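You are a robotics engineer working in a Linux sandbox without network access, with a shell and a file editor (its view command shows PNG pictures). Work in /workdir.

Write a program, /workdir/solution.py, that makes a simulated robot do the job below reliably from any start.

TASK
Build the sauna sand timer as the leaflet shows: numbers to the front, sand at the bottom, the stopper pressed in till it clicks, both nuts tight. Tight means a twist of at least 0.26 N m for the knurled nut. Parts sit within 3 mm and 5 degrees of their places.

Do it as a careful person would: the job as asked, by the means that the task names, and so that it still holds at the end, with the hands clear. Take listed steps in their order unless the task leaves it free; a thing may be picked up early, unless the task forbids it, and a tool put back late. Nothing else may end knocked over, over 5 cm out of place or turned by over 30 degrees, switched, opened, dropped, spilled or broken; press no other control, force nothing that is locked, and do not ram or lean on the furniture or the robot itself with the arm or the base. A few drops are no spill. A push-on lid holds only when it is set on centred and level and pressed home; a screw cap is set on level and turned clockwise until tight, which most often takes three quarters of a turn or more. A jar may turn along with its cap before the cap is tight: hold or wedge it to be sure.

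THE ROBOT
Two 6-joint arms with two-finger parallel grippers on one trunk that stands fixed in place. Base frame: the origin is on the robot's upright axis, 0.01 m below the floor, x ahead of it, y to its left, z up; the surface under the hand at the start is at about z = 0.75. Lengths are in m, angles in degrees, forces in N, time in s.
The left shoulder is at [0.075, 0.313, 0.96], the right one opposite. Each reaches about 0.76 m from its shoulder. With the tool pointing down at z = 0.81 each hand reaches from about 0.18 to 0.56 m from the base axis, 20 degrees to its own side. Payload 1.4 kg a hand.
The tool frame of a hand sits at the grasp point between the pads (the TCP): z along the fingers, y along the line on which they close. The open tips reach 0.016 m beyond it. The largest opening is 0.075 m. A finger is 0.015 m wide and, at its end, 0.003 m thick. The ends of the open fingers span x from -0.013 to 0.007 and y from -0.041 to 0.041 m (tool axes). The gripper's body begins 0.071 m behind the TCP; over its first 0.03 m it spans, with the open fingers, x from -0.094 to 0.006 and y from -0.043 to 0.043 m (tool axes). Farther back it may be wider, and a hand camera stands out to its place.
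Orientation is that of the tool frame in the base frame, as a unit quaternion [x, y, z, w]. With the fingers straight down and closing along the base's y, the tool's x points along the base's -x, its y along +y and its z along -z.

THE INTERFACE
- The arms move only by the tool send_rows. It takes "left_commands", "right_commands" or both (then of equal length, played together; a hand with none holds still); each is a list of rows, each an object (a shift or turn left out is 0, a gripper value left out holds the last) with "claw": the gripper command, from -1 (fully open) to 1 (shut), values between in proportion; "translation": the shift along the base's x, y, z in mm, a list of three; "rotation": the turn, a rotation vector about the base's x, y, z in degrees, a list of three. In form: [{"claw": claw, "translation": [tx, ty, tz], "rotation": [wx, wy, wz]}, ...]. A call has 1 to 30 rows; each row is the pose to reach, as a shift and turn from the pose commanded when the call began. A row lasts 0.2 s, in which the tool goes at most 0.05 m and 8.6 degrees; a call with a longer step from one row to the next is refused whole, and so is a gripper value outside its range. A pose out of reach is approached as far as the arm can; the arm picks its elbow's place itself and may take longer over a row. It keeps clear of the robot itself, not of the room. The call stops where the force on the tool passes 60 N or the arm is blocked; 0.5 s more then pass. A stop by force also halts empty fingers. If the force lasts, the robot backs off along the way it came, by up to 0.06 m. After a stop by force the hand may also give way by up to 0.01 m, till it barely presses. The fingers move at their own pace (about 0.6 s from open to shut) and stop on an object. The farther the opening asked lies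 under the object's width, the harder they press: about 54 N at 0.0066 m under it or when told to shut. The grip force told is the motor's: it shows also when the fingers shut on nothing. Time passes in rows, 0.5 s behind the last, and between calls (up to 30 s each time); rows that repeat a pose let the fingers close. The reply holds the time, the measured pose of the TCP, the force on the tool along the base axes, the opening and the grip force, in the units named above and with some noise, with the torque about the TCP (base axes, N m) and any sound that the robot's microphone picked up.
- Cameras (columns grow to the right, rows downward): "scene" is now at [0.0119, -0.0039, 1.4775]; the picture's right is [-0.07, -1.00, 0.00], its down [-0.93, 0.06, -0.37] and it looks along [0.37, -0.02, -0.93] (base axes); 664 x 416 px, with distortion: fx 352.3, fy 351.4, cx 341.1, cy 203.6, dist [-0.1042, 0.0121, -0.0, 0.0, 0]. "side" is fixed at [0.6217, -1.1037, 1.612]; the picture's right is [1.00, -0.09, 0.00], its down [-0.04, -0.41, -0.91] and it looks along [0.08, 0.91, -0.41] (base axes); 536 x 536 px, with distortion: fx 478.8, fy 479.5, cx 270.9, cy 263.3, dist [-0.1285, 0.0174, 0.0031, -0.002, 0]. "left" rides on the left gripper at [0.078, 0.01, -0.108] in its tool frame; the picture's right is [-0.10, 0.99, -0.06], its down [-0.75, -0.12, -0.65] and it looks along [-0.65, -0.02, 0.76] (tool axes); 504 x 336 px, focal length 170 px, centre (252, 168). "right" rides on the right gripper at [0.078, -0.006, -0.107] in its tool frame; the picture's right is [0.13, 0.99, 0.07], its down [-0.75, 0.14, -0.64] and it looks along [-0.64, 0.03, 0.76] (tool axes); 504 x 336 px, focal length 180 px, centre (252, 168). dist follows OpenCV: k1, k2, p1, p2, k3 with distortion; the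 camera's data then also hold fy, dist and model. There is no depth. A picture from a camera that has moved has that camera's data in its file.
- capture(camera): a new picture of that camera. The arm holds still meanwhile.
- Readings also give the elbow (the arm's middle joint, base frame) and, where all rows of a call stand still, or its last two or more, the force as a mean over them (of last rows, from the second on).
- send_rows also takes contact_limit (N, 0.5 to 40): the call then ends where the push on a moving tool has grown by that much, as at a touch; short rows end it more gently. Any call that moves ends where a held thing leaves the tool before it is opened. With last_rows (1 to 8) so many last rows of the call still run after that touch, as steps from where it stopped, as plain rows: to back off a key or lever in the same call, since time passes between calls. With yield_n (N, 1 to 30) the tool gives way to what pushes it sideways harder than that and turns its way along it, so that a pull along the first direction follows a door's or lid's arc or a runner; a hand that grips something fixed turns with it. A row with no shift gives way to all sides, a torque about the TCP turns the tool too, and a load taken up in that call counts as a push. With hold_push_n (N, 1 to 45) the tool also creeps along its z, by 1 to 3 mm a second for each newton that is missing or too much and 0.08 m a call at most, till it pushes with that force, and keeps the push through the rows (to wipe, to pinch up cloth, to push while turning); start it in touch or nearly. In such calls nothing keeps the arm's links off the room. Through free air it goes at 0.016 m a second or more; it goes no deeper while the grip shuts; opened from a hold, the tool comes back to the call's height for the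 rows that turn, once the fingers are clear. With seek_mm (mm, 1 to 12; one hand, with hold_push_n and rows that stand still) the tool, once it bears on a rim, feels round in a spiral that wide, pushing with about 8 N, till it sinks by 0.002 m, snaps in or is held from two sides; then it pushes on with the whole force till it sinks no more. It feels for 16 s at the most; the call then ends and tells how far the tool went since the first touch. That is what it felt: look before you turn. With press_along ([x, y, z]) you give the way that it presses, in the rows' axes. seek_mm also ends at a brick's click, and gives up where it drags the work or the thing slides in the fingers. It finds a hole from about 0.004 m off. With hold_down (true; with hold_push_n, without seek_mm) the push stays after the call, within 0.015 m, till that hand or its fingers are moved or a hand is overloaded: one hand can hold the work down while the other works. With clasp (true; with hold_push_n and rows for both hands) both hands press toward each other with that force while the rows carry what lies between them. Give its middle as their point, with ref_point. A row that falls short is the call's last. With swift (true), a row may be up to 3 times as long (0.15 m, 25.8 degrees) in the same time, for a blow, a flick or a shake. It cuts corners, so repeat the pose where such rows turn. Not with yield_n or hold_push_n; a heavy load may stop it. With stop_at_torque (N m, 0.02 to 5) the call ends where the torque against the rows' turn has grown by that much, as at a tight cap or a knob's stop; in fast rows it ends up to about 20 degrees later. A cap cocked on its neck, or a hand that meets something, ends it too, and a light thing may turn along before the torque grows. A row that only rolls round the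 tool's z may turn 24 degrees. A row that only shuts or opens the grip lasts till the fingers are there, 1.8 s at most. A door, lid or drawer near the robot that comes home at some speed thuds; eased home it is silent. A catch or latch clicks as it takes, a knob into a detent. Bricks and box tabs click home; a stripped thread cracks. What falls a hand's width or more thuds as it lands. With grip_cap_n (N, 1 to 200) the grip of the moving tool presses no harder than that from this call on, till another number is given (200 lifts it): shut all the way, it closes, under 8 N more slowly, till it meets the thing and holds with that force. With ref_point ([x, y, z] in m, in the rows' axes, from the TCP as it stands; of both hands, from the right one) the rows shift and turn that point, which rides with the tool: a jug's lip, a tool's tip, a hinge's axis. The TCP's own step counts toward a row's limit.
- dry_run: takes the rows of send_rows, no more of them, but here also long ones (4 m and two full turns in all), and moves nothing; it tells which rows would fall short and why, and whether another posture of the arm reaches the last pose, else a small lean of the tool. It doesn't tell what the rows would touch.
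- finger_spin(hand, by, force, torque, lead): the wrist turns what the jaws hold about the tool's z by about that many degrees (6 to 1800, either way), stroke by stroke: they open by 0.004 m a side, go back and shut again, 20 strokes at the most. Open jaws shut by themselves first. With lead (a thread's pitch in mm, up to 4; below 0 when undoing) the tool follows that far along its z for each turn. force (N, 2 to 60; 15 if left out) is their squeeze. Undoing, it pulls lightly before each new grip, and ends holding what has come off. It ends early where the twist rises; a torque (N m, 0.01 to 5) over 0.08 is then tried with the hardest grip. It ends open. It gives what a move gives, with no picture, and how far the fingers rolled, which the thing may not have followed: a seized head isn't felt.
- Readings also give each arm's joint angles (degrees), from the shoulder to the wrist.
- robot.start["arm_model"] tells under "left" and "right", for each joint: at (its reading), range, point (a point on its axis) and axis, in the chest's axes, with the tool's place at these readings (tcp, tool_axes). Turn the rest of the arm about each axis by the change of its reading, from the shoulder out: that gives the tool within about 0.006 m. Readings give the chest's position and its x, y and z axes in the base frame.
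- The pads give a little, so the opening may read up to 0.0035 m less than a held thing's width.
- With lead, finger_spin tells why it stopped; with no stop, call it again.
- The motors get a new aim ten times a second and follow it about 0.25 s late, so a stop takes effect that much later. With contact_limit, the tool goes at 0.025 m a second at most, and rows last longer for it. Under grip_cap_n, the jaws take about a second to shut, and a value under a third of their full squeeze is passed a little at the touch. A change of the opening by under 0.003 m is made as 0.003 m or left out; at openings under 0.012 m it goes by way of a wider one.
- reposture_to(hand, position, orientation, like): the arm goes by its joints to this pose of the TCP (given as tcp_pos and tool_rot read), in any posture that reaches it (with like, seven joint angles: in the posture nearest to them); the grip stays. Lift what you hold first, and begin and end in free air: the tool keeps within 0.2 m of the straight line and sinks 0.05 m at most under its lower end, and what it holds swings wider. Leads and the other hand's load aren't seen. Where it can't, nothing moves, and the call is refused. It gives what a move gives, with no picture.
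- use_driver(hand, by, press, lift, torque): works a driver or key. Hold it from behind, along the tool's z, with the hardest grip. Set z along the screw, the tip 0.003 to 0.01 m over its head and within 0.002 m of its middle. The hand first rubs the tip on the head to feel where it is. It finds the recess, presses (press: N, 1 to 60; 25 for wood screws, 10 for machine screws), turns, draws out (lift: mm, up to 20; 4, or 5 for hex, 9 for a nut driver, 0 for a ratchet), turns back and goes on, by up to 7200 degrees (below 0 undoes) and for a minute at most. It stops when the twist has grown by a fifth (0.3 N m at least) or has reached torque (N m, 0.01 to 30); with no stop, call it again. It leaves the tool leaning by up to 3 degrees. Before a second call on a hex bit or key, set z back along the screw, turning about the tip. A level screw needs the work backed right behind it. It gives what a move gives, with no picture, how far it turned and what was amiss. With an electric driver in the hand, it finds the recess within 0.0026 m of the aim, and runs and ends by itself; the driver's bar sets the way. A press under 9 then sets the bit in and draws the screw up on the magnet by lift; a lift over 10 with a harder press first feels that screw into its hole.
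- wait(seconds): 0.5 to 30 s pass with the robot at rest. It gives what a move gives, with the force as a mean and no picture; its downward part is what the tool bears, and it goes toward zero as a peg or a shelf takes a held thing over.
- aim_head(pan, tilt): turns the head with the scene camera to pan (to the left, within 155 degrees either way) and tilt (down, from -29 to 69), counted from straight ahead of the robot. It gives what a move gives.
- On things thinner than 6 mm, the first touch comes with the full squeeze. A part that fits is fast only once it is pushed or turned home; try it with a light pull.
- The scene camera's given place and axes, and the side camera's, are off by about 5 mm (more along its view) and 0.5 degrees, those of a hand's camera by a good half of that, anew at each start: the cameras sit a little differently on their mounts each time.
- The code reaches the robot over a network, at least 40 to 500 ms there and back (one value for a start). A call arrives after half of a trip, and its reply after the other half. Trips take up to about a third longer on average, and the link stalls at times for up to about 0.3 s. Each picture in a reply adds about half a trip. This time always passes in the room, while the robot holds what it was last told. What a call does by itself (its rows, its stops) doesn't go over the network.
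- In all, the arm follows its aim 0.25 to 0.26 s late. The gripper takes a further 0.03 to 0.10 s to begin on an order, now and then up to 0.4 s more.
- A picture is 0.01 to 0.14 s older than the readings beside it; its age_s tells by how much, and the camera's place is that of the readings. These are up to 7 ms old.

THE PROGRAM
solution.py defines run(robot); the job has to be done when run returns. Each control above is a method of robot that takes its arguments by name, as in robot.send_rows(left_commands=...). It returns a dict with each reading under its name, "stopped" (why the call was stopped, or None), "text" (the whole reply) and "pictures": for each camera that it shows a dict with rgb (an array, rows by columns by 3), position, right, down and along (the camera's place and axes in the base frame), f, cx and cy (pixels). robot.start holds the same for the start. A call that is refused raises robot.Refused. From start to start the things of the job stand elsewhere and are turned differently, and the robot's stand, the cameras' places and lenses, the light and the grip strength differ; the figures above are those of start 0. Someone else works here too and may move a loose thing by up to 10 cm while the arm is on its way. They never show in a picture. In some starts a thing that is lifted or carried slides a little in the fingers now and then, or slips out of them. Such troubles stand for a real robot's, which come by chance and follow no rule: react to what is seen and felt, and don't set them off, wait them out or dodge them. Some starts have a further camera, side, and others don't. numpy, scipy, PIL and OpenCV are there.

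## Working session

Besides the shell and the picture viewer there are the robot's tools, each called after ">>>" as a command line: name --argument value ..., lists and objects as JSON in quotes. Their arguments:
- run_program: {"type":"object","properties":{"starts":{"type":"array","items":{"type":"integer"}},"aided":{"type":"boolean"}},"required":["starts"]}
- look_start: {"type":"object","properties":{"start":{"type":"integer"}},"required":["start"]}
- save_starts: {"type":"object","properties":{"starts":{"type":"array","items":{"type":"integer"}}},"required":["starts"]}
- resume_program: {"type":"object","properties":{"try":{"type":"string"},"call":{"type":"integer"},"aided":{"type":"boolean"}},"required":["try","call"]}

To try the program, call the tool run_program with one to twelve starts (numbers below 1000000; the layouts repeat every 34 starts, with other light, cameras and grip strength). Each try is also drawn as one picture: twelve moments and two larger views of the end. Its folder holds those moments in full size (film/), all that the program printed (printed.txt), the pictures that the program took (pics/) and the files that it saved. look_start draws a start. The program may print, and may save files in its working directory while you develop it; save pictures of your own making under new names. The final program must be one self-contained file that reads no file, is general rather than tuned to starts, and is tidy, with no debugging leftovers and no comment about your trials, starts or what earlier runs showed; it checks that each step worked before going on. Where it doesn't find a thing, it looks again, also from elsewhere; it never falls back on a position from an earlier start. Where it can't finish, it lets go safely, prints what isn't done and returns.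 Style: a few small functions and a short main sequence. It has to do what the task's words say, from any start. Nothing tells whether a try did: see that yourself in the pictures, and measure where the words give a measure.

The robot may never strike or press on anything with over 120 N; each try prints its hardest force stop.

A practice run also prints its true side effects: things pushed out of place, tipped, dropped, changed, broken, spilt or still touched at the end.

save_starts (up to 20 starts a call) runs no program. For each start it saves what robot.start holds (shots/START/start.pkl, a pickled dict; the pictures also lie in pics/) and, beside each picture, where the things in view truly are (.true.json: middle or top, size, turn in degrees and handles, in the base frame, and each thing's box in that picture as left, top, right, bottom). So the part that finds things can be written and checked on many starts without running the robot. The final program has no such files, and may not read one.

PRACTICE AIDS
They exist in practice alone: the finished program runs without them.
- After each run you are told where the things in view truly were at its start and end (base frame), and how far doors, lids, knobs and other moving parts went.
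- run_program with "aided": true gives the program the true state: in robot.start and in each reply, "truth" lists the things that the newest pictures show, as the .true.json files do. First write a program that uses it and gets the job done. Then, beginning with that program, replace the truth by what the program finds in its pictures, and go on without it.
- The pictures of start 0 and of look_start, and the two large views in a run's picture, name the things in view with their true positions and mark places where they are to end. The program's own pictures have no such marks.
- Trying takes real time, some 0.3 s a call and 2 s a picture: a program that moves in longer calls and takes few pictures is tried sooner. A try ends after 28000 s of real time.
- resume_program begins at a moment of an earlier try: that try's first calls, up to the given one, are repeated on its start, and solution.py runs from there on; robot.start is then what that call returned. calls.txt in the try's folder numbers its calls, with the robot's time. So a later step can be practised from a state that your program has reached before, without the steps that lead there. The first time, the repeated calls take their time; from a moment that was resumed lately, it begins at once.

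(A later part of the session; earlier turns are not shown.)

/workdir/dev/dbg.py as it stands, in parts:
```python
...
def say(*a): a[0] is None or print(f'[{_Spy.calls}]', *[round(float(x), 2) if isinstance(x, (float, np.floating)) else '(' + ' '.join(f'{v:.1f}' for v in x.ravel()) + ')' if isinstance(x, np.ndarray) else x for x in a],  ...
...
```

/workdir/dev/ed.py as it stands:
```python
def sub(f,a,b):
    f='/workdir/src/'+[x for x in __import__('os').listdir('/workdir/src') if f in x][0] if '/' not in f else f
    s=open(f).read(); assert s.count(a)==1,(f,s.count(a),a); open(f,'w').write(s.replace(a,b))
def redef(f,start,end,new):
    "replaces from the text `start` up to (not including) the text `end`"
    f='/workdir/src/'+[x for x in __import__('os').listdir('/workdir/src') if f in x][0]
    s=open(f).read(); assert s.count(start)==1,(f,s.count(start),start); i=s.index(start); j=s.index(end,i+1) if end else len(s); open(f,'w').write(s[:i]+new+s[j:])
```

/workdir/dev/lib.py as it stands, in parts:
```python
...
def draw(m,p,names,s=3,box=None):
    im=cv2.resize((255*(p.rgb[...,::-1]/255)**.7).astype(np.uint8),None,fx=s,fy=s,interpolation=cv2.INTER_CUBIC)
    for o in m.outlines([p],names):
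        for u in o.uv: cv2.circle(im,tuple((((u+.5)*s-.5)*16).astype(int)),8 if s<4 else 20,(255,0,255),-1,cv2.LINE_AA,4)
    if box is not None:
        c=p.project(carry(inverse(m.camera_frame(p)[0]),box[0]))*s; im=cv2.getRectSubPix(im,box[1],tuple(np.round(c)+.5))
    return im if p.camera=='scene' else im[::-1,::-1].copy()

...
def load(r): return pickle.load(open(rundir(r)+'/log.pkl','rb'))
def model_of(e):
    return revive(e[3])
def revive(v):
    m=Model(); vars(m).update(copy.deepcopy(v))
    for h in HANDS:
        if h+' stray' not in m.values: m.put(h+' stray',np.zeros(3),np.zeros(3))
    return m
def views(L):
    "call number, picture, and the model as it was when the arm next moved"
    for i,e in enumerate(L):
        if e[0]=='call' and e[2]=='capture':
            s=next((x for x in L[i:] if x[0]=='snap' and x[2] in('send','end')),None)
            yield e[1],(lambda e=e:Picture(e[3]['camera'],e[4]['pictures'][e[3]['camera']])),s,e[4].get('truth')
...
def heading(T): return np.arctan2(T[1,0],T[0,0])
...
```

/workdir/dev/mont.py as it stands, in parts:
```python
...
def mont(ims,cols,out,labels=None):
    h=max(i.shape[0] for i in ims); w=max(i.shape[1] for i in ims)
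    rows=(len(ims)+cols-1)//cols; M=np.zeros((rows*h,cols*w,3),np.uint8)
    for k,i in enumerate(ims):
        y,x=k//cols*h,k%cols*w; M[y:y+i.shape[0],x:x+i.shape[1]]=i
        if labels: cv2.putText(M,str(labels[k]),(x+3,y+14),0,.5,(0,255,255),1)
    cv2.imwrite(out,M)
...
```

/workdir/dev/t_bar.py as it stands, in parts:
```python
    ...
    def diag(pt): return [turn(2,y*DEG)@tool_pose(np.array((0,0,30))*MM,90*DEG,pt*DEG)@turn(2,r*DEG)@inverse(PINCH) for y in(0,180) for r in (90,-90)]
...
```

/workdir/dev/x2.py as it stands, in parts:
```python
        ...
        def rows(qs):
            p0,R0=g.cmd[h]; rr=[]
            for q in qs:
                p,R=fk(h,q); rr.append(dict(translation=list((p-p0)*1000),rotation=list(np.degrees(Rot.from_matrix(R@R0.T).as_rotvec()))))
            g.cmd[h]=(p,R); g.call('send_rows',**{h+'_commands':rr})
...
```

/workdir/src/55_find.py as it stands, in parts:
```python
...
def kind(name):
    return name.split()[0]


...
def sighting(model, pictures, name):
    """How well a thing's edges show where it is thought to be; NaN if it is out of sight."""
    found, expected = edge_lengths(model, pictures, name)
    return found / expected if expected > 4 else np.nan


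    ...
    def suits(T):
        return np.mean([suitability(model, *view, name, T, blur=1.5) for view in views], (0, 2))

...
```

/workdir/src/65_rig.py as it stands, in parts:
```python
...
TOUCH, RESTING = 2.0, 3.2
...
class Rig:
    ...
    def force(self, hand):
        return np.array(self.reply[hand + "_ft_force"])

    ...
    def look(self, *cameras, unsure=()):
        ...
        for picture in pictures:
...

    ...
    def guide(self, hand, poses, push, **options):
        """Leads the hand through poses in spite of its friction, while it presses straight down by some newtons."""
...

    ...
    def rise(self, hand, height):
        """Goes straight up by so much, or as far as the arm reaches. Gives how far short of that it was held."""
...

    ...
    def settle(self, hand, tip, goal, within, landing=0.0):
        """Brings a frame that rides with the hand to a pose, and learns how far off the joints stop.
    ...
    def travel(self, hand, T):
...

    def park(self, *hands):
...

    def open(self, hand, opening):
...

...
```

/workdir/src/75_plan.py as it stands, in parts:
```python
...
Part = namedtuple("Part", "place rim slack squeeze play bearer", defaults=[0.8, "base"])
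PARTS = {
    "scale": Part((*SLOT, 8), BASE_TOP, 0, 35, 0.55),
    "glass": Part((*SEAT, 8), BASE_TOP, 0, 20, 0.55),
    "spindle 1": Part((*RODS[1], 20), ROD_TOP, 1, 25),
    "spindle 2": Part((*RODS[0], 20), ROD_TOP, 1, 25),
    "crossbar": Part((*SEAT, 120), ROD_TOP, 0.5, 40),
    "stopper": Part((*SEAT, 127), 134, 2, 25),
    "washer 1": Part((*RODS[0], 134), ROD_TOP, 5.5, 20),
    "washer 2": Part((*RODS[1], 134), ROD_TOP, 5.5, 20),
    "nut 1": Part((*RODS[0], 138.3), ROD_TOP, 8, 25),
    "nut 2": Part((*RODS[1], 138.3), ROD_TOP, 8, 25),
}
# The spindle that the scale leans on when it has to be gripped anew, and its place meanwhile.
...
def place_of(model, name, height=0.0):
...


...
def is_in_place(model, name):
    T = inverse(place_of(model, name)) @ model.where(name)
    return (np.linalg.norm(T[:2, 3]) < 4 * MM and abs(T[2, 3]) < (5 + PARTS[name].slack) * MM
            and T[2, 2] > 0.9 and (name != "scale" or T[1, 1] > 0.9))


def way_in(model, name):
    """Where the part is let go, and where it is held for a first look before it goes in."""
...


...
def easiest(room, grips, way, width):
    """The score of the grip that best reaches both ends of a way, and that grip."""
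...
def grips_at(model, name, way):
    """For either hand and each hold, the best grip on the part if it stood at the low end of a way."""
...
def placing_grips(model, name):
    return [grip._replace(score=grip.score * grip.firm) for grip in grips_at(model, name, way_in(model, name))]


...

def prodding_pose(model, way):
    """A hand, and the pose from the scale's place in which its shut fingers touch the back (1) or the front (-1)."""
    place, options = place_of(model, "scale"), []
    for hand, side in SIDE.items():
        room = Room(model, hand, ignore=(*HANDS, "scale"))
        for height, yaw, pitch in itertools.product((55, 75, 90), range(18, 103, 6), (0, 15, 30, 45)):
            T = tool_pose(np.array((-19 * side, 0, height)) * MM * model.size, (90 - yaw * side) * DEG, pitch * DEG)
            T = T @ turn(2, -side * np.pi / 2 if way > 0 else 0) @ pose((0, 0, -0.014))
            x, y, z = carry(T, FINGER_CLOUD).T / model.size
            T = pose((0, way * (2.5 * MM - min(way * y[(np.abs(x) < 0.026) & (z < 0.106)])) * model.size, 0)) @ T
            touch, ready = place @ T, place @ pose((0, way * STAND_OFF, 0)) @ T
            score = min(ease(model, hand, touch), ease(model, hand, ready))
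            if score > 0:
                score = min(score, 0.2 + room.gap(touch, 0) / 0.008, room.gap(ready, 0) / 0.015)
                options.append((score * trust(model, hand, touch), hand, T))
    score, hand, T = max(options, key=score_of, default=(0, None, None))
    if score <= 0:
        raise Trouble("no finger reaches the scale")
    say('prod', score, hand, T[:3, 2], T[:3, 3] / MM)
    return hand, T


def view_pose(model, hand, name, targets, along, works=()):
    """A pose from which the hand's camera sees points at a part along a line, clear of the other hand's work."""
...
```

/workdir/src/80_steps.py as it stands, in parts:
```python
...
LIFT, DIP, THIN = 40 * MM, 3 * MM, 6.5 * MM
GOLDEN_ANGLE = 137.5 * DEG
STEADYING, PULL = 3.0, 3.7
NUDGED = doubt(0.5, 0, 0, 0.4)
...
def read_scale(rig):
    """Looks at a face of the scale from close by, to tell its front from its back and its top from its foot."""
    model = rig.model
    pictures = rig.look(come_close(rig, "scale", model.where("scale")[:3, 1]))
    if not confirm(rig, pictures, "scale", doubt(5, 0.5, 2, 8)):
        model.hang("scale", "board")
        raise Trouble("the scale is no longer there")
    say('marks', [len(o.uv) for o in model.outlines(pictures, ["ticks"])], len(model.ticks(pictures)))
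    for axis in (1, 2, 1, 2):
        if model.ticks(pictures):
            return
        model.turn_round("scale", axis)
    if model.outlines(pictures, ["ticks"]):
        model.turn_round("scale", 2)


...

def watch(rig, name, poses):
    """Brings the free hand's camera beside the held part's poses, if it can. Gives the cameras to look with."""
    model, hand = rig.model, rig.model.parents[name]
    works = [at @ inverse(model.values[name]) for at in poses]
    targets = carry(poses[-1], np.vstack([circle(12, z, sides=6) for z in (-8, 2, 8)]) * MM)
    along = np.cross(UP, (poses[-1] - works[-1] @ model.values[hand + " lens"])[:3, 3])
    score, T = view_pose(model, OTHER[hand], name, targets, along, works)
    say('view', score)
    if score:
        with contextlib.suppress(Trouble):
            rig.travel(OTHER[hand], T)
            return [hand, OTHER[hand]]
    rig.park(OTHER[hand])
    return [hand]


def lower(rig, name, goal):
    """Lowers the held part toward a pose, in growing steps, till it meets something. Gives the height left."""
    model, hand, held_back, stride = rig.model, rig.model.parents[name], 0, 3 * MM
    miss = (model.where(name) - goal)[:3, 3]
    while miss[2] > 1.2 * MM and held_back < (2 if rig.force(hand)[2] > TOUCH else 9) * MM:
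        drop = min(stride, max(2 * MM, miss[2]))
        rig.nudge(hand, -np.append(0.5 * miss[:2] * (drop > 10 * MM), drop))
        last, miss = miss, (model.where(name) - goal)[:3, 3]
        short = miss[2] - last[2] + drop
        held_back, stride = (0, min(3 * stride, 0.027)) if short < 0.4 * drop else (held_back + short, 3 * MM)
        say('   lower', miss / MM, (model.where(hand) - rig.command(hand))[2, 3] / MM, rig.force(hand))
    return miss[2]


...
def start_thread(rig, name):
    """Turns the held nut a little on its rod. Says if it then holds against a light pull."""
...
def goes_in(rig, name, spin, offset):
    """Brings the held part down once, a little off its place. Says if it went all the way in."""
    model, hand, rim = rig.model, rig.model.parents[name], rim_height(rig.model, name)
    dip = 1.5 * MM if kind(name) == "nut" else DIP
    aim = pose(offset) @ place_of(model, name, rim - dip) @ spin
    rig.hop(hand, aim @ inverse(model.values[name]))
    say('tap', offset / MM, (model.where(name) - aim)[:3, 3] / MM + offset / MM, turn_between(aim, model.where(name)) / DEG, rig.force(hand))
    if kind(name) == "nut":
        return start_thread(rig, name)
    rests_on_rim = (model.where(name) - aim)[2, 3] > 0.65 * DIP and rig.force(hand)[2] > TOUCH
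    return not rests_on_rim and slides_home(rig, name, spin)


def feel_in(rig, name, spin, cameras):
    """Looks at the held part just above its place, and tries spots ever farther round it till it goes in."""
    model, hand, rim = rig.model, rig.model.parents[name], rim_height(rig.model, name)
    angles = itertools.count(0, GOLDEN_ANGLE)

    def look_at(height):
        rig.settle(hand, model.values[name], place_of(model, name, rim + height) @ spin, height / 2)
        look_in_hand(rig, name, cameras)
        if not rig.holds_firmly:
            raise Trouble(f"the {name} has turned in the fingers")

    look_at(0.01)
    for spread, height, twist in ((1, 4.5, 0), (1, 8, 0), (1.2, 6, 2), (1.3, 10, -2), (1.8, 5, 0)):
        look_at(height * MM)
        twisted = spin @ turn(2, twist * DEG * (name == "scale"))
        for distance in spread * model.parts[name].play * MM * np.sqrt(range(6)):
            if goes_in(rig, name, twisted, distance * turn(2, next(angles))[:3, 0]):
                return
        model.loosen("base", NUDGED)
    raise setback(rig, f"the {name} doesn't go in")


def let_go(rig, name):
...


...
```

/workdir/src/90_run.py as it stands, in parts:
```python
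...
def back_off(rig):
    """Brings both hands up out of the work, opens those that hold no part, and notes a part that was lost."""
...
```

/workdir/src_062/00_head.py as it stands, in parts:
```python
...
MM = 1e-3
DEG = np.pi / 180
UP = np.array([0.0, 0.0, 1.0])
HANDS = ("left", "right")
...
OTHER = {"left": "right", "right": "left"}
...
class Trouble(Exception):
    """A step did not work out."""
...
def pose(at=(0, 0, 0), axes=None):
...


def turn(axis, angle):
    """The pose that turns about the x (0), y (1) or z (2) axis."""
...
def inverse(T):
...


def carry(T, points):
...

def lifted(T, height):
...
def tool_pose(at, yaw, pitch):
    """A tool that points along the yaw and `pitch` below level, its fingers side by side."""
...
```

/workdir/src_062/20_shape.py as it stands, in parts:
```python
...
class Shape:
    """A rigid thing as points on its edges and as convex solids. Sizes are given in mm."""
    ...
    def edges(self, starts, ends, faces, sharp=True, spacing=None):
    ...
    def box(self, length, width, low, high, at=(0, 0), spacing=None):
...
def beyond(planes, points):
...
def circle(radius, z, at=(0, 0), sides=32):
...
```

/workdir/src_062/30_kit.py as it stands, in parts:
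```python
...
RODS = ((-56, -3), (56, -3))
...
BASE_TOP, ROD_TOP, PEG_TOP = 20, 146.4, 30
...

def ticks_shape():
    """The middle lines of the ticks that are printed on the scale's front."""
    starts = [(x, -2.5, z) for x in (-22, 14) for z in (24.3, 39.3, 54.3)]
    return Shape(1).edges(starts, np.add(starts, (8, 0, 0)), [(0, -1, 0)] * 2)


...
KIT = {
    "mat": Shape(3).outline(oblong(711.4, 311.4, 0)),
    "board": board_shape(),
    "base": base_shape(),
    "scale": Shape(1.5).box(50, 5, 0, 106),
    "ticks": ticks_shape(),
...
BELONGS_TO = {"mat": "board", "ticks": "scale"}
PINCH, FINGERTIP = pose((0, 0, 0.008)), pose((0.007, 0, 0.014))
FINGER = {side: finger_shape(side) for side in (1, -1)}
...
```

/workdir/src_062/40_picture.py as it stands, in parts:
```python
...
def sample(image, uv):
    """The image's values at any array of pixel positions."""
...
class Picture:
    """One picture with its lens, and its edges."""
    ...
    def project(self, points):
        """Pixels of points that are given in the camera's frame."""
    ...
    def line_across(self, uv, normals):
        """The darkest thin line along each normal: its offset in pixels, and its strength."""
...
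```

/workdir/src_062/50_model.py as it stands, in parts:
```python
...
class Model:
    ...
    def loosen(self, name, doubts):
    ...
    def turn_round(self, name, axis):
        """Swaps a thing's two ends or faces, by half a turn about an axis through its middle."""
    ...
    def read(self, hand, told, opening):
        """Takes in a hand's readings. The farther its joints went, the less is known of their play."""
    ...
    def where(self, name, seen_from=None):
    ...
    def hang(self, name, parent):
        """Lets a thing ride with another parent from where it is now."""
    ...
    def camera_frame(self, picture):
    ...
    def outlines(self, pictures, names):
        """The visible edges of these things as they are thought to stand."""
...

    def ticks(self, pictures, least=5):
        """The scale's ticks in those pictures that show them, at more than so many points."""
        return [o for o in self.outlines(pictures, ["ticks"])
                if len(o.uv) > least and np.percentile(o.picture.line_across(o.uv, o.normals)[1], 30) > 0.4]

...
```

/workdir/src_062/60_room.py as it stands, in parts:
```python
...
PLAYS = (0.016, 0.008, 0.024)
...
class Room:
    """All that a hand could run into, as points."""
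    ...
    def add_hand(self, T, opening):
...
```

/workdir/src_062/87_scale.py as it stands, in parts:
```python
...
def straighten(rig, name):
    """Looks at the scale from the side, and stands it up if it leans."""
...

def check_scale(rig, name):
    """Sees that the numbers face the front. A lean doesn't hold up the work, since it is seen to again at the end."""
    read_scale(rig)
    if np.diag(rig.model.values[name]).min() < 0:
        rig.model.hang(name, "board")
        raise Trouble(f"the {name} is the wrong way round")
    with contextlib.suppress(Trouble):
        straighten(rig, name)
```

```bash
cd /workdir/dev; export OMP_NUM_THREADS=1 OPENBLAS_NUM_THREADS=1; cat > t_q.py <<'E'
from lib import *
ims=[];lab=[]
for r,cs in (('064_start230',(46,50,70,83)),('064_start228',(45,49)),('064_start235',(125,137)),('064_start204',(63,)),('064_start231',(131,))):
    for c,pic,s,tr in views(load(r)):
        if c in cs:
            m=model_of(s); p=pic()
            ims.append(draw(m,p,['mat'],2.6,(carry(m.where('scale'),KIT['scale'].middle*m.size),(300,400)))); lab.append(f'{r[9:]} {c} {p.camera}')
mont(ims,5,'/workdir/pics/b.png',lab)
E
python t_q.py; grep -n "def line_across" -A14 ../src/40_picture.py;  grep -n "def match" -A12 ../src/40_picture.py
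```

```text
81:    def line_across(self, uv, normals):
82-        """The darkest thin line along each normal: its offset in pixels, and its strength."""
83-        steps = np.arange(-6, 6.1, 0.1)
84-        lines = uv[:, None] + steps[:, None] * normals[:, None]
85-        shade = cv2.blur(sample(self.tint[..., 2], lines), (9, 1))
86-        darkness = np.minimum(shade[:, :-30], shade[:, 30:]) - shade[:, 15:-15]
87-        return steps[15 + darkness.argmax(1), None], (darkness.max(1, keepdims=True) / 0.15).clip(0, 1)
88-
89-
52:    def match(self, uv, normals, blur=0):
53-        """How well the picture's edges at these pixels run across the normals, from -1 to 1."""
54-        if blur not in self.grains:
55-            self.grains[blur] = cv2.GaussianBlur(self.grains[0], (0, 0), blur)
56-        found = sample(self.grains[blur], uv)
57-        x, y = normals[..., 0], normals[..., 1]
58-        return found[..., 0] * (x * x - y * y) + found[..., 1] * 2 * x * y
59-
60-    def mat_edge(self, uv, normals, blur):
61-        """How much cooler the colour is on the mat's side of these pixels than on the table's."""
62-        warmth = cv2.GaussianBlur(self.tint[..., 0].clip(-0.15, 0.25), (0, 0), blur)
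63-        return 3 * (sample(warmth, uv - normals * blur) - sample(warmth, uv + normals * blur))
64-
```

View /workdir/pics/b.png

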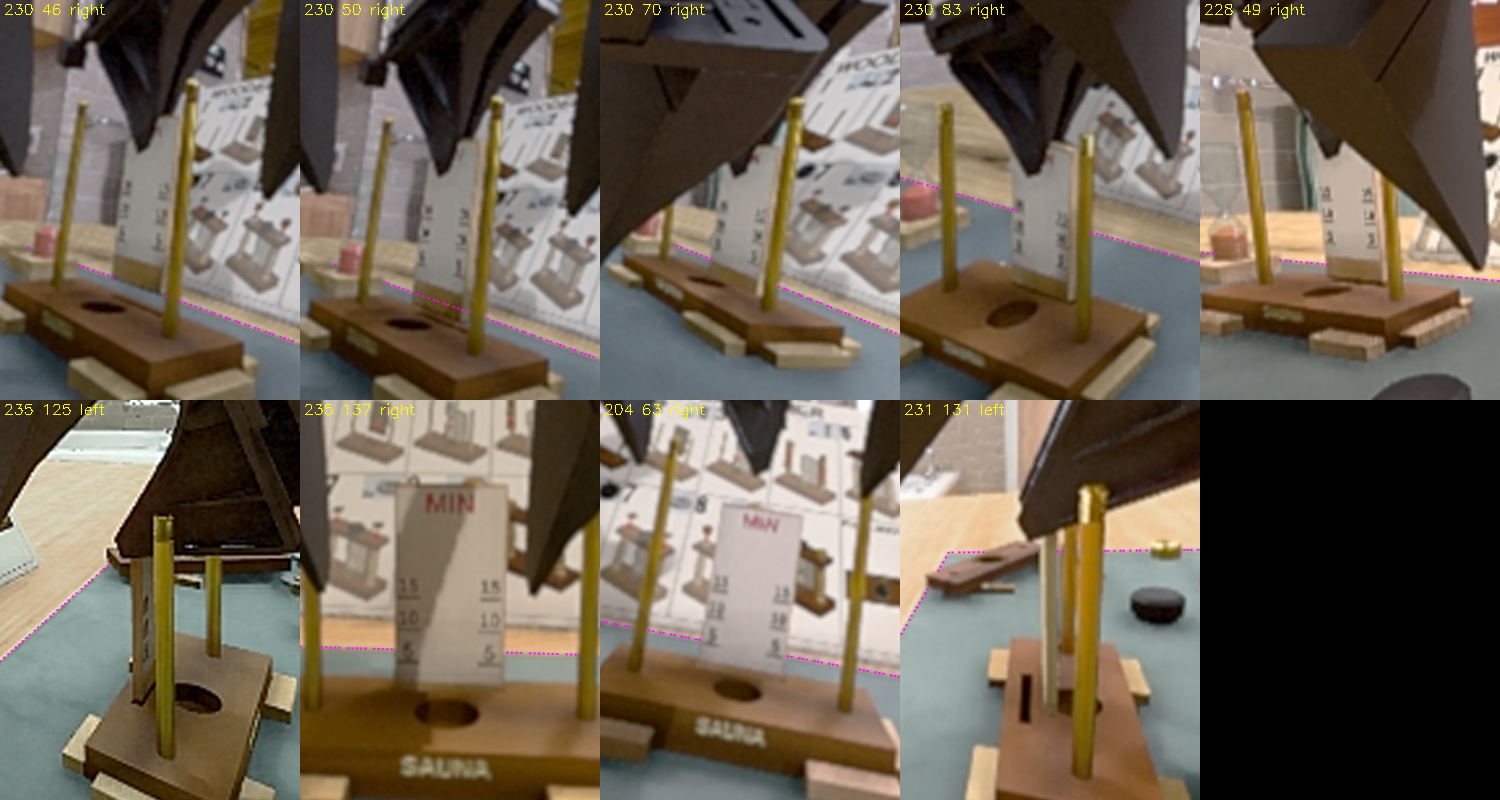

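```bash
cd /workdir/dev; export OMP_NUM_THREADS=1 OPENBLAS_NUM_THREADS=1; cat > t_ticks.py <<'E'
from lib import *
np.set_printoptions(precision=2,suppress=True,linewidth=200)
D=[];H=[]
for d in sorted(glob.glob('/workdir/runs/0*')):
    if not os.path.exists(d+'/log.pkl') or int(d[14:17])<55: continue
    txt=open(d+'/log.txt').read(); cs=[int(x) for x in re.findall(r'\[(\d+)\] marks',txt)]
    if not cs: continue
    L=pickle.load(open(d+'/log.pkl','rb'))
    for c,pic,s,tr in views(L):
        t=[x for x in tr or [] if x['name']=='minute scale']
        if not t or s is None: continue
        e=next(x for x in L if x[0]=='call' and x[1]==c); raw=(e[3]['camera'],e[4]['pictures'][e[3]['camera']])
        if c in cs: D.append((d[14:],c,raw,s[3],t[0]))
        elif s[3]['parents'].get('scale') in HANDS and raw[0]!='scene' and c<260: H.append((d[14:],c,raw,s[3],t[0]))
pickle.dump((D,H),open('ticks.pkl','wb')); print(len(D),len(H))
E
python t_ticks.py; cat > t_q.py <<'E'
from lib import *
D,H=pickle.load(open('ticks.pkl','rb')); rows=[]
for r,c,raw,v,t in D:
    m=revive(v); p=Picture(*raw); 
    if t['tilt']>30: continue
    err=np.linalg.norm(carry(m.where('scale'),KIT['scale'].middle*m.size)-t['centre'])/MM
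    for axis in (1,2,1,2):
        T=m.where('scale'); right=T[2,2]>0 and abs((heading(T)/DEG-t['yaw']+180)%360-180)<60
        for o in m.outlines([p],['ticks']):
            off,s=p.line_across(o.uv,o.normals); near=s*(abs(off-np.median(off))<1.0)
            rows.append((right,round(float(np.percentile(s,30)),2),round(float(s.mean()),2),round(float(near.mean()),2),len(s),r[9:],c,int(err)))
        m.turn_round('scale',axis)
print('true',len([x for x in rows if x[0]])); [print(x[1:]) for x in sorted([x for x in rows if x[0]],key=lambda x:x[3])[:10]]
print('false',len([x for x in rows if not x[0]])); [print(x[1:]) for x in sorted([x for x in rows if not x[0]],key=lambda x:-x[3])[:8]]
zs=np.arange(8,20,.5); out=[]
for r,c,raw,v,t in H:
    m=revive(v); p=Picture(*raw); T=m.where('scale'); cam=m.camera_frame(p)[0]
    if m.opening[m.parents['scale']]<.02 or not m.ticks([p],20): continue
    col=[sample(p.tint,p.project(carry(inverse(cam)@T,np.array([(x,-2.5,z) for x in range(-12,13,3)])*MM*m.size))).mean(0) for z in zs]
    g=np.linalg.norm(np.diff(col,axis=0)*(1,1,.5),axis=1); w=(g-g.max()/2).clip(0); out.append(w@(zs[1:]-.25)/w.sum())
print(len(out),np.percentile(out,(10,25,50,75,90)))
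E
python t_q.py; grep -n "def edges" -A12 ../src/20_shape.py; grep -n "ticks" ../src/*.py | grep -v "def ticks"
```

```text
106 484
true 43
(0.51, 0.67, 0.14, 17, '222', 138, 3)
(0.17, 0.29, 0.18, 15, '204', 63, 5)
(0.41, 0.6, 0.46, 27, '233', 61, 8)
(0.33, 0.54, 0.46, 20, '235', 137, 11)
(0.78, 0.85, 0.62, 17, '237', 61, 1)
(0.57, 0.75, 0.65, 21, '212', 62, 5)
(1.0, 0.93, 0.7, 31, '37', 137, 7)
(0.84, 0.89, 0.72, 29, '227', 133, 4)
(0.77, 0.81, 0.75, 27, '215', 137, 4)
(1.0, 1.0, 0.77, 40, '23', 96, 9)
false 151
(0.04, 0.4, 0.37, 33, '224', 118, 1)
(0.03, 0.38, 0.36, 36, '226', 316, 8)
(0.02, 0.37, 0.36, 36, '222', 97, 3)
(0.01, 0.36, 0.36, 24, '233', 23, 11)
(0.01, 0.35, 0.35, 29, '114', 136, 1)
(0.04, 0.37, 0.35, 32, '224', 121, 1)
(0.01, 0.35, 0.34, 36, '17', 101, 7)
(0.05, 0.37, 0.34, 30, '204', 89, 5)
97 [13.7008 14.4777 15.0426 15.2919 15.7228]
12:    def edges(self, starts, ends, faces, sharp=True, spacing=None):
13-        starts, ends = np.asarray(starts, float), np.asarray(ends, float)
14-        lengths = np.linalg.norm(ends - starts, axis=1)
15-        counts = np.maximum(1, np.round(lengths / (spacing or self.spacing))).astype(int)
16-        edge = np.repeat(np.arange(len(starts)), counts)
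17-        runs = (ends - starts)[edge] / counts[edge, None]
18-        steps = np.concatenate([np.arange(n) + 0.5 for n in counts])
19-        self.points = np.vstack([self.points, (starts[edge] + runs * steps[:, None]) * MM])
20-        self.runs = np.vstack([self.runs, runs * MM])
21-        self.faces = np.vstack([self.faces, np.broadcast_to(faces, (len(starts), 2, 3))[edge]])
22-        self.sharp = np.append(self.sharp, np.full(len(edge), sharp))
23-        return self
24-
../src/30_kit.py:37:    """The middle lines of the ticks that are printed on the scale's front."""
../src/30_kit.py:89:    "ticks": ticks_shape(),
../src/30_kit.py:98:BELONGS_TO = {"mat": "board", "ticks": "scale"}
../src/50_model.py:234:        """The scale's ticks in those pictures that show them, at more than so many points."""
../src/50_model.py:235:        return [o for o in self.outlines(pictures, ["ticks"])
../src/50_model.py:271:        sums *= TICK_WEIGHT if outline.name == "ticks" else 1
../src/50_model.py:283:        for o in self.ticks(pictures, least=17) if "scale" in names else ():
../src/50_model.py:284:            # The ticks' spacing is left loose, as an outline's swelling is.
../src/80_steps.py:100:    say('marks', [len(o.uv) for o in model.outlines(pictures, ["ticks"])], len(model.ticks(pictures)))
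../src/80_steps.py:102:        if model.ticks(pictures):
../src/80_steps.py:105:    if model.outlines(pictures, ["ticks"]):
../src/80_steps.py:131:    model.put(name, rig.grasp, SKEW * bool(name == "scale" and not by_faces and model.ticks(pictures[:1])), hand)
../src/80_steps.py:176:        raise Trouble(f"the {name} sticks")
```

```bash
cd /workdir/dev; export OMP_NUM_THREADS=1 OPENBLAS_NUM_THREADS=1; sed -i 's/key=lambda x:-x\[3\])\[:8\]/key=lambda x:-x[1])[:6]/; s/key=lambda x:x\[3\])\[:10\]/key=lambda x:x[1])[:1]/; /^zs=/,$d' t_q.py; python t_q.py; sed -n 120,205p ../src/55_find.py; grep -E "^\[158\]" ../runs/064_start235/log.txt | cut -c1-120 | head -20; grep -n "def trust" -A6 ../src/*.py
```

```text
true 43
(0.17, 0.29, 0.18, 15, '204', 63, 5)
false 151
(0.18, 0.49, 0.02, 21, '212', 62, 5)
(0.17, 0.59, 0.0, 17, '237', 61, 1)
(0.08, 0.53, 0.01, 11, '206', 24, 5)
(0.08, 0.12, 0.01, 39, '226', 238, 7)
(0.08, 0.48, 0.01, 24, '231', 161, 2)
(0.07, 0.1, 0.02, 28, '222', 23, 4)
    """How far a part that rests on the board may be from a first guess."""
    ups_and_tilts = {"scale": (1, 2), "glass": (1, 0.5), "crossbar": (2, 3), "washer": (0.5, 0.5)}
    return doubt(3, *ups_and_tilts.get(kind(name), (0.1, 0.1)), 5)


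def on_its_side(name):
    return pose((0, -KIT[name].middle[2], KIT[name].points[:, 1].max())) @ turn(0, -np.pi / 2)


def resting_poses(name):
    """The ways in which a part can rest on the mat: upright, and lying."""
    yaws = [turn(2, yaw * DEG) for yaw in range(-88, 272, 8)]
    count = {"washer": 0, "crossbar": 0, "spindle": 23, "scale": 23}.get(kind(name))
    return yaws[:23] if name in ("scale", "crossbar") else [np.eye(4)], [T @ on_its_side(name) for T in yaws[:count]]


def suitability(model, picture, like, name, T, shifts=np.zeros((1, 3)), blur=0.7):
    """How well a part's colour, and its outline, suit the picture at a pose on the board with each of these shifts."""
    board = inverse(model.camera_frame(picture)[0]) @ model.where("board")
    T, moves, filling = board @ T, (shifts @ board[:3, :3].T)[:, None], KIT[name].filling
    filling = filling[np.random.default_rng(0).permutation(len(filling))[:20]]
    uv = picture.project(carry(T, filling * model.size) + moves)
    colours, edges = (sample(like, uv) * picture.shows(uv)).mean(1), np.zeros(len(shifts))
    kept = np.flatnonzero(colours > 0.2)
    outline = model.outline(picture, name, T, most=60) if len(kept) else None
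    if outline and len(outline.uv) > 8:
        uv = picture.project(carry(T, outline.points * model.size) + moves[kept])
        edges[kept] = (picture.match(uv, outline.normals, blur) * picture.shows(uv)).mean(1)
    return colours / 2, edges


def candidates(model, picture, like, name, rests, near, within):
    """The poses on the board near a point that suit the part's colour and outline, the best first."""
    board = inverse(model.camera_frame(picture)[0]) @ model.where("board")
    tiles, shifts, found = grid(within + 0.016, within + 0.016, 0.032), grid(0.0165, 0.0165, 0.002), []
    for tile in tiles[np.linalg.norm(tiles, axis=1) < within + 0.022] + near:
        for rest in rests:
            uv = picture.project(carry(board, tile + shifts[::3] + carry(rest, KIT[name].filling.mean(0))))
            if (sample(like, uv) * picture.shows(uv) > 0.3).sum() > 3:
                scores = sum(suitability(model, picture, like, name, pose(tile) @ rest, shifts))
                found.append((scores.max(), pose(tile + shifts[scores.argmax()]) @ rest))
    return [T for _, T in sorted(found, key=score_of, reverse=True)]


def is_free(model, name):
    """Whether the part stands clear of all the other things."""
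    points = carry(model.where(name), KIT[name].cloud * model.size)
    return all(np.mean(KIT[other].gaps(carry(inverse(model.where(other)), points) / model.size) < 0) < 0.25
               for other in set(KIT) & set(model.values) - {name})


def locate(model, pictures, name, near, within):
    """Looks for a part within some distance of a point of the board, and says if it was found.

    Several views can also tell that it has fallen over, or that something props it up.
    """
    views, anyhow = [(picture, likeness(model, picture, name, near[2])) for picture in pictures], len(pictures) > 1
    resting, propped, trials = [], [], []

    def suits(T):
        return np.mean([suitability(model, *view, name, T, blur=1.5) for view in views], (0, 2))

    def best_of(poses, count):
        return sorted(poses, key=lambda T: -suits(T).sum())[:count]

    for (picture, like), rests in itertools.product(views, resting_poses(name)[:1 + anyhow]):
        eye = (inverse(model.where("board")) @ model.camera_frame(picture)[0])[:3, 3]
        for T in candidates(model, picture, like, name, rests, near, within)[:6]:
            ray = eye - carry(T, KIT[name].middle)
            resting.append(T)
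            propped += best_of([pose(ray / ray[2] * height * MM) @ T for height in range(0, 21 * anyhow, 4)], 1)
    propped = best_of(propped, 6) + [model.values[name]] if anyhow else []
    for poses, doubts, liking in ((best_of(resting, 6), resting_doubt(name), 0.06), (propped, doubt(3, 3, 6, 6), 0)):
        for T in poses:
            trial = model.copy()
            trial.put(name, T, np.zeros(6), "board")
            trial.unsettle(name, doubts)
            trial.fit(pictures, [name], (1.4, 1.0, 0.7), trial.search(pictures, [name]) if anyhow else None)
            say('  trial' if anyhow else None, name, liking, sighting(trial, pictures, name), suits(trial.values[name]), is_free(trial, name), carry(trial.values[name], KIT[name].middle) / MM, trial.values[name][:3, 2])
            if is_seen(trial, pictures, name) and is_free(trial, name):
                trials.append((sighting(trial, pictures, name) + suits(trial.values[name])[0] + liking, trial))
    if trials:
        model.adopt(max(trials, key=score_of)[1])
    return bool(trials)


[158] > locate scale
[158]   trial scale 0.06 0.48 (0.4 0.4) True (-76.2 171.9 3.8) (1.0 -0.0 0.0)
[158]   trial scale 0.06 0.43 (0.4 0.4) True (-76.3 173.0 3.9) (1.0 -0.0 0.0)
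[158]   trial scale 0.06 0.48 (0.4 0.4) True (-83.1 170.7 5.8) (-1.0 -0.0 0.0)
[158]   trial scale 0.06 0.48 (0.4 0.4) True (-81.9 171.4 5.2) (-1.0 -0.0 0.0)
[158]   trial scale 0.06 0.47 (0.4 0.4) True (-76.9 172.2 2.8) (1.0 0.0 -0.0)
[158]   trial scale 0.06 0.46 (0.4 0.4) True (-82.7 172.7 -0.3) (-1.0 0.1 -0.1)
[158]   trial scale 0 0.54 (0.4 0.4) True (-74.6 167.4 12.0) (1.0 -0.0 0.0)
[158]   trial scale 0 0.46 (0.4 0.4) True (-73.8 174.8 3.6) (1.0 0.0 -0.0)
[158]   trial scale 0 0.48 (0.4 0.4) True (-79.8 173.8 2.7) (-1.0 0.1 -0.0)
[158]   trial scale 0 0.46 (0.4 0.4) True (-77.9 173.2 3.4) (-1.0 0.0 -0.0)
[158]   trial scale 0 0.47 (0.4 0.4) True (-76.0 174.5 5.1) (1.0 0.0 -0.0)
[158]   trial scale 0 0.46 (0.4 0.4) True (-79.9 178.2 -0.8) (-1.0 0.2 -0.2)
[158]   trial scale 0 0.66 (0.2 0.4) True (0.0 50.4 61.5) (-0.0 0.0 1.0)
[158] < locate scale True
[158] > read_scale
[158] > come_close scale
../src/60_room.py:17:def trust(model, hand, T):
../src/60_room.py-18-    """1 for a pose unlike those at which things went wrong, and about half as much for each that it is like."""
../src/60_room.py-19-    steps = [to_step(inverse(bad) @ T) / doubt(40, 40, 20, 20) for bad in model.mishaps[hand]]
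../src/60_room.py-20-    return np.prod([1 - 0.5 * np.exp(-0.5 * step @ step) for step in steps])
../src/60_room.py-21-
../src/60_room.py-22-
../src/60_room.py-23-def hand_pieces(opening):
```

```bash
cd /workdir; sed -n 1,16p src/60_room.py; sed -n 23,129p src/60_room.py; cat dev/ed.py; sed -n 97,101p src/00_head.py
```

```text
# ---------------------------------------------------------------- reach and room

ARM_RADIUS = 0.05
HANDS_APART = 0.03
OFF_CHEST = 0.35
SAG = 0.006
PLAYS = (0.016, 0.008, 0.024)


def ease(model, hand, T):
    """From 0 at the edge of the arm's reach to 1 well inside it; below 0 out of reach."""
    joints, spare = model.joints_for(hand, T)
    slack = np.minimum(joints - JOINT_LOW, JOINT_HIGH - joints) - np.array([4, 4, 4, 4, 15, 4]) * DEG
    return min(1.0, (spare - 0.006) / 0.04, slack.min() / (12 * DEG))


def hand_pieces(opening):
    return [(PALM, np.eye(4)), (CAMERA, np.eye(4))] + [(FINGER[s], pose((0, s * opening / 2, 0))) for s in (1, -1)]


def bones(model, hand, T):
    """Points along the middle of the forearm and wrist."""
    elbow, forearm_end, wrist = arm_frames(hand, model.joints_for(hand, T)[0])[1][2:5]
    return np.vstack([np.linspace(elbow, forearm_end, 9), np.linspace(forearm_end, wrist, 4)])


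def route(model, hand, T, height, back=0.0):
    """A way through the joints to a pose, that rises to a height, draws back and eases round its corners."""
    def drawn_back(at, distance):
        return pose(distance * unit((arm_root(hand) - carry(at, -WRIST_TO_TCP)) * (1, 1, 0))) @ at

    def joints(at):
        lacking = max(0.0, 0.006 - model.joints_for(hand, at)[1])
        return model.joints_for(hand, drawn_back(at, 1.5 * lacking))[0].clip(JOINT_LOW + 3 * DEG, JOINT_HIGH - 3 * DEG)

    def raised(at):
        rise = max(0, height - at[2, 3])
        return pose((np.clip(OFF_CHEST - at[0, 3], 0, rise / 2), 0, rise)) @ at

    start, path = model.where(hand), []
    up, over = raised(start), raised(T)
    stops = [start, up, drawn_back(up, back), drawn_back(over, back), over, T]
    for leg, (A, B) in enumerate(zip(stops, stops[1:])):
        a, b = joints(A), joints(B)
        length = max(np.linalg.norm((B - A)[:3, 3]) / 0.03, np.abs(b - a).max() / (7 * DEG))
        shares = eased(int(length + 2 * min(1, length) + 0.99))
        path += [a + share * (b - a) if leg == 2 else joints(between(A, B, share)) for share in shares]
    return path or [joints(T)]


class Room:
    """All that a hand could run into, as points."""

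    def __init__(self, model, hand, ignore=()):
        self.model, self.hand, self.floor = model, hand, model.where("board")[2, 3] - 1 * MM
        names = [n for n in KIT if n in model.values and n not in ignore and model.parents[n] != hand]
        clouds = [carry(model.where(n), KIT[n].cloud * model.size) for n in names]
        self.points = np.vstack([*clouds, carry(model.where("board"), LEAFLET.cloud), CHEST.cloud])
        self.padding, self.tree = np.zeros(len(self.points)), KDTree(self.points)
        if OTHER[hand] not in ignore:
            self.add_hand(model.where(OTHER[hand]), model.opening[OTHER[hand]])

    def add_hand(self, T, opening):
        skin = bones(self.model, OTHER[self.hand], T)[:, None] + np.vstack([np.eye(3), -np.eye(3)]) * ARM_RADIUS
        self.points = np.vstack([self.points, *skin, *(carry(T @ at, s.cloud) for s, at in hand_pieces(opening))])
        self.padding = np.append(self.padding, np.full(len(self.points) - len(self.padding), HANDS_APART))
        self.tree = KDTree(self.points)

    def gap(self, T, opening, load=None):
        """The room round the hand at this pose, up to 30 mm. A load is a part's name and its pose in the hand."""
        points = carry(inverse(T), self.points)
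        distances, nearest = self.tree.query(bones(self.model, self.hand, T), distance_upper_bound=0.12)
        gap = min(0.03, (distances - self.padding.take(nearest, mode="clip")).min() - ARM_RADIUS)
        for shape, at in hand_pieces(opening):
            spare = 0.0 if shape in FINGER.values() else 0.006
            local = points - at[:3, 3]
            near = beyond(shape.bounds, local) - self.padding < gap + spare
            gap = min(gap, carry(T @ at, shape.corners)[:, 2].min() - self.floor - spare,
                      (shape.gaps(local[near]) - self.padding[near]).min(initial=1) - spare)
        if load:
            local = carry(inverse(load[1]), points) / self.model.size
            gap = min(gap, beyond(KIT[load[0]].bounds, local).min(),
                      carry(T @ load[1], KIT[load[0]].cloud)[:, 2].min() - self.floor)
        return gap

    def best_opening(self, T, width):
        """The most room that fingers can have which are open round some width, and their opening for it."""
        best = (-1.0, width)
        for opening in np.minimum(np.add(PLAYS, width), FULL_OPENING):
            best = max(best, (self.gap(T, opening), opening))
            if not -0.01 < best[0] < 0.007:
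                break
        return best

    def way_to(self, T, load=None):
        """The shortest way to a pose that keeps well clear of everything, or else clearest; None if there is none."""
        model, hand = self.model, self.hand

        def gap(at):
            return self.gap(lifted(at, -SAG), model.opening[hand], load)

        def crowding(path, limit):
            total = 0.0
            for joints in np.linspace([model.joints[hand]] + path[:-1], path, 3, endpoint=False).reshape(-1, 6)[::-1]:
                at = model.hand_at(hand, joints)
                free = gap(at)
                wanted = min(0.022, *(least + 0.3 * np.linalg.norm(at[:3, 3] - end) for end, least in ends))
                total += max(0.0, wanted - free)
                if total >= limit or free < min(0.006, *(least for _, least in ends)):
                    return np.inf
            return total

        if self.gap(T, model.opening[hand], load) < -0.003:
            return None
        ends, best = [(end[:3, 3], gap(end) - 0.003) for end in (model.where(hand), T)], (np.inf, None)
        for back, height in itertools.product((0, 0.08), self.floor + np.arange(0.05, 0.4, 0.04)):
            path = route(model, hand, T, height, back)
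            best = min(best, (crowding(path, best[0]), path), key=score_of)
            if best[0] < 0.003:
                break
        return best[1]


def sub(f,a,b):
    f='/workdir/src/'+[x for x in __import__('os').listdir('/workdir/src') if f in x][0] if '/' not in f else f
    s=open(f).read(); assert s.count(a)==1,(f,s.count(a),a); open(f,'w').write(s.replace(a,b))
def redef(f,start,end,new):
    "replaces from the text `start` up to (not including) the text `end`"
    f='/workdir/src/'+[x for x in __import__('os').listdir('/workdir/src') if f in x][0]
    s=open(f).read(); assert s.count(start)==1,(f,s.count(start),start); i=s.index(start); j=s.index(end,i+1) if end else len(s); open(f,'w').write(s[:i]+new+s[j:])
def tool_pose(at, yaw, pitch):
    """A tool that points along the yaw and `pitch` below level, its fingers side by side."""
    return pose(at) @ turn(2, yaw) @ turn(1, np.pi / 2 + pitch)
```

```bash
cd /workdir; cp -r src src_064; cd dev; cat > p1.py <<'E'
from ed import *
sub('kit','''def ticks_shape():''','''def scale_shape():
    """The scale, with the lower edge of the label on its front."""
    return Shape(1.5).box(50, 5, 0, 106).edges([(-24, -2.5, 15)], [(24, -2.5, 15)], [(0, -1, 0)] * 2)


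def ticks_shape():''')
sub('kit','''"scale": Shape(1.5).box(50, 5, 0, 106),''','''"scale": scale_shape(),''')
sub('kit','''PINCH, FINGERTIP = pose((0, 0, 0.008)), pose((0.007, 0, 0.014))''','''PINCH, FINGERTIP, TOE = pose((0, 0, 0.008)), pose((0.007, 0, 0.014)), pose((-0.0046, 0, 0.0158))''')
sub('model','def ticks(self, pictures, least=5):','def ticks(self, pictures, least=5, clear=0.4):')
sub('model','[1], 30) > 0.4]','[1], 30) > clear]')
sub('find','''                trials.append((sighting(trial, pictures, name) + suits(trial.values[name])[0] + liking, trial))''',
'''                off_mat = beyond(KIT["mat"].bounds, carry(trial.values[name], KIT[name].cloud) * (1, 1, 0)) > 5 * MM
                match = sighting(trial, pictures, name) + suits(trial.values[name])[0]
                trials.append((match + liking - 0.3 * off_mat.mean(), trial))''')
sub('plan','''    "washer 1": Part((*RODS[0], 134), ROD_TOP, 5.5, 20),
    "washer 2": Part((*RODS[1], 134), ROD_TOP, 5.5, 20),
    "nut 1": Part((*RODS[0], 138.3), ROD_TOP, 8, 25),
    "nut 2": Part((*RODS[1], 138.3), ROD_TOP, 8, 25),
}''','''    "washer 1": Part((*RODS[1], 134), ROD_TOP, 5.5, 20),
    "washer 2": Part((*RODS[0], 134), ROD_TOP, 5.5, 20),
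    "nut 1": Part((*RODS[1], 138.3), ROD_TOP, 8, 25),
    "nut 2": Part((*RODS[0], 138.3), ROD_TOP, 8, 25),
}
# A nut jolts the timer as it catches its thread. So the right hand sets the first one on, and the left covers a washer.
FIRST_NUT, FAR_WASHER, ASTRIDE = "nut 1", "washer 2", 0.0145''')
sub('plan','''    T = inverse(place_of(model, name)) @ model.where(name)
    return (np.linalg.norm(T[:2, 3]) < 4 * MM and abs(T[2, 3]) < (5 + PARTS[name].slack) * MM''',
'''    T, within = inverse(place_of(model, name)) @ model.where(name), 11 if kind(name) == "nut" else 4
    return (np.linalg.norm(T[:2, 3]) < within * MM and abs(T[2, 3]) < (1 + within + PARTS[name].slack) * MM''')
sub('plan','''    return [grip._replace(score=grip.score * grip.firm) for grip in grips_at(model, name, way_in(model, name))]''',
'''    liking = {"left": 0.15 if name == FIRST_NUT else 1, "right": 1}
    return [grip._replace(score=grip.score * grip.firm * liking[grip.hand])
            for grip in grips_at(model, name, way_in(model, name))]''')
sub('plan','''def prodding_pose(''','''def covering_pose(model, hand, point, works):
    """The pose from a point in which a hand's fingers stand on either side of it, clear of the other hand's work."""
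    room, spot = Room(model, hand), pose(point)
    for T in works:
        room.add_hand(T, model.opening[OTHER[hand]] + max(PLAYS))
    poses = [turn(2, yaw * DEG) @ tool_pose((2 * MM, 0, 0), 0, pitch * DEG) @ inverse(TOE)
             for yaw in range(-90, 91, 10) for pitch in (46, 54, 62)]
    score, T = easiest(room, poses, [lifted(spot, 0.01), lifted(spot, 0.03)], ASTRIDE)
    if not score:
        raise Trouble(f"the {hand} hand has no room there")
    return T


def prodding_pose(''')
sub('steps','''    for axis in (1, 2, 1, 2):
        if model.ticks(pictures):''','''    for clear, axis in itertools.product((0.4, 0.13), (1, 2, 1, 2)):
        if model.ticks(pictures, clear=clear):''')
redef('steps','def watch(','def lower(','''def cover(rig, hand, name, works):
    """Sets a hand's fingertips on a washer, astride its rod, and holds it down."""
    model = rig.model

    def top():
        return carry(model.where(name), 2 * KIT[name].middle * model.size)

    T = covering_pose(model, hand, top(), works)
    rig.open(hand, ASTRIDE)
    rig.travel(hand, pose(top() + 0.03 * UP) @ T)
    for height in (0.016, 0):
        rig.look(hand, unsure=[FIRST_NUT])
        rig.settle(hand, TOE, pose(top() + height * UP) @ T @ TOE, 1.5 * MM + height / 10, landing=3 * MM)
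    rig.guide(hand, [model.where(hand)] * 2, STEADYING)
    model.loosen("base", NUDGED)
    say('covered', ((model.where(hand) @ TOE)[:3, 3] - top()) / MM, rig.force(hand), T[:3, 2], model.opening[hand] / MM)


def watch(rig, name, poses):
    """Brings the free hand's camera beside the held part's poses, if it can. Gives the cameras to look with."""
    model, hand = rig.model, rig.model.parents[name]
    works = [at @ inverse(model.values[name]) for at in poses]
    if name == FIRST_NUT:
        with contextlib.suppress(Trouble):
            cover(rig, OTHER[hand], FAR_WASHER, works)
            return [hand, OTHER[hand]]
    targets = carry(poses[-1], np.vstack([circle(12, z, sides=6) for z in (-8, 2, 8)]) * MM)
    along = np.cross(UP, (poses[-1] - works[-1] @ model.values[hand + " lens"])[:3, 3])
    score, T = view_pose(model, OTHER[hand], name, targets, along, works)
    say('view', score)
    if score:
        with contextlib.suppress(Trouble):
            rig.travel(OTHER[hand], T)
            return [hand, OTHER[hand]]
    rig.park(OTHER[hand])
    return [hand]


''')
sub('steps','''    if kind(name) == "nut":
        return start_thread(rig, name)
    rests_on_rim = (model.where(name) - aim)[2, 3] > 0.65 * DIP and rig.force(hand)[2] > TOUCH
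''','''    short = (model.where(name) - aim)[2, 3]
    if kind(name) == "nut":
        return (short < 4.5 * MM or rig.force(hand)[2] > TOUCH) and start_thread(rig, name)
    rests_on_rim = short > 0.65 * DIP and rig.force(hand)[2] > TOUCH
''')
sub('steps','''    angles = itertools.count(0, GOLDEN_ANGLE)

    def look_at(height):
        rig.settle(hand, model.values[name], place_of(model, name, rim + height) @ spin, height / 2)''',
'''    angles, off_thread = itertools.count(0, GOLDEN_ANGLE), 7 * MM * (kind(name) == "nut")

    def look_at(height):
        rig.settle(hand, model.values[name], place_of(model, name, rim + off_thread + height) @ spin, height / 2)''')
sub('steps','''    feel_in(rig, name, spin, cameras)
    let_go(rig, name)
''','''    feel_in(rig, name, spin, cameras)
    let_go(rig, name)
    if name == FIRST_NUT:
        rig.rise(OTHER[hand], 0.03)
''')
redef('87_scale','def check_scale(',None,'''def faces_front(rig):
    read_scale(rig)
    return np.diag(rig.model.values["scale"]).min() > 0


def check_scale(rig, name):
    """Sees that the numbers face the front. A lean doesn't hold up the work, since it is seen to again at the end."""
    if not faces_front(rig):
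        back_off(rig)
        if not faces_front(rig):
            rig.model.hang(name, "board")
            raise Trouble(f"the {name} is the wrong way round")
    with contextlib.suppress(Trouble):
        straighten(rig, name)


''')
E
PYTHONPATH=. python p1.py; grep -n "def beyond" -A4 ../src/*.py; grep -n "bounds" ../src/20_shape.py; cat t_plan.py | head -40
```

```text
../src/20_shape.py:99:def beyond(planes, points):
../src/20_shape.py-100-    return (planes[:, :3] @ points.T + planes[:, 3:]).max(0)
../src/20_shape.py-101-
../src/20_shape.py-102-
../src/20_shape.py-103-def circle(radius, z, at=(0, 0), sides=32):
74:    def bounds(self):
from lib import *
import lib
def truth_model(i):
    TT,k=layout(i); m=Model(); m.values['size'][0]=k
    for h in HANDS: m.read(h,PARKED[h],.075); m.put(h+' lens',pose((.078,0,-.108),np.array([[0,1,0],[-.76,0,-.65],[-.65,0,.76]]).T),doubt(1,1,1,1),h)
    m.put('board',TT['board'],doubt(1,1,1,1))
    for a in('spindle','washer','nut'):
        if (inverse(TT['board'])@TT[a+' 1'])[0,3]**2>(inverse(TT['board'])@TT[a+' 2'])[0,3]**2: TT[a+' 1'],TT[a+' 2']=TT[a+' 2'],TT[a+' 1']
    TT['crossbar'][2,3]=TT['board'][2,3]+.008*k
    for n in list(KIT)[2:]: m.put(n,inverse(TT['board'])@TT[n],doubt(1,1,1,1),'board')
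    return m
def pit(T): return round(np.degrees(np.arcsin(-T[2,2])))
if __name__=='__main__':
  lib.say=lambda *a:0
  for i in map(int,sys.argv[1:]):
    m=truth_model(i); t0=time.time(); out=[]
    for n in list(PARTS)[:int(os.environ.get("N",99))]:
        s=n[:2]+':'
        try:
            if n=='scale' and direct_grip(m,n).score<GOOD_ENOUGH:
                m.parts[PROP]=ON_PEG; g=direct_grip(m,PROP); s+=f'(peg {is_pegged(m):d} {g.hand[0]}{g.score*100:.0f}/{pit(g.pose)})'
                if g.score>.1: m.put(PROP,pose(np.array(ON_PEG.place)*MM*m.size),doubt(1,1,1,1),'board')
                m.parts[PROP]=PARTS[PROP]
            for leg in range(4):
                g=choose_grip(m,n); s+=f'{g.hand[0]}{g.score*100:.0f}/{pit(g.pose)}'+('w' if n=='crossbar' and g.width<.03 else 'f' if g.width<.006 else '')
                m.put(n,inverse(g.pose),np.zeros(6),g.hand); m.opening[g.hand]=g.width
                if g.firm and best_spin(m,n,way_in(m,n))[0]>.05: break
                at=inverse(m.where('board'))@choose_stopover(m,n,np.eye(4)); m.put(n,at,np.zeros(6),'board'); s+=f'>{at[0,3]*1000:.0f},{heading(at)/DEG:.0f}>'
        except Trouble as e: s+='FAIL'
        m.put(n,pose(np.array(PARTS[n].place)*MM*m.size),doubt(1,1,1,1),'base')
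        if n=='stopper': h,T=steepest_pose(m,carry(m.where(n),UP*.023*m.size)); s+=f'[{h[0]}{pit(T)}]'
        if 'nut' in n: h,S=longest_stroke(m,n); s+=f'[{h[0]}{pit(S[0])},{len(S)*8}]'
        out.append(s)
    print(f'{i:2d}',' '.join(out),f'{time.time()-t0:.0f}s',flush=True)
```

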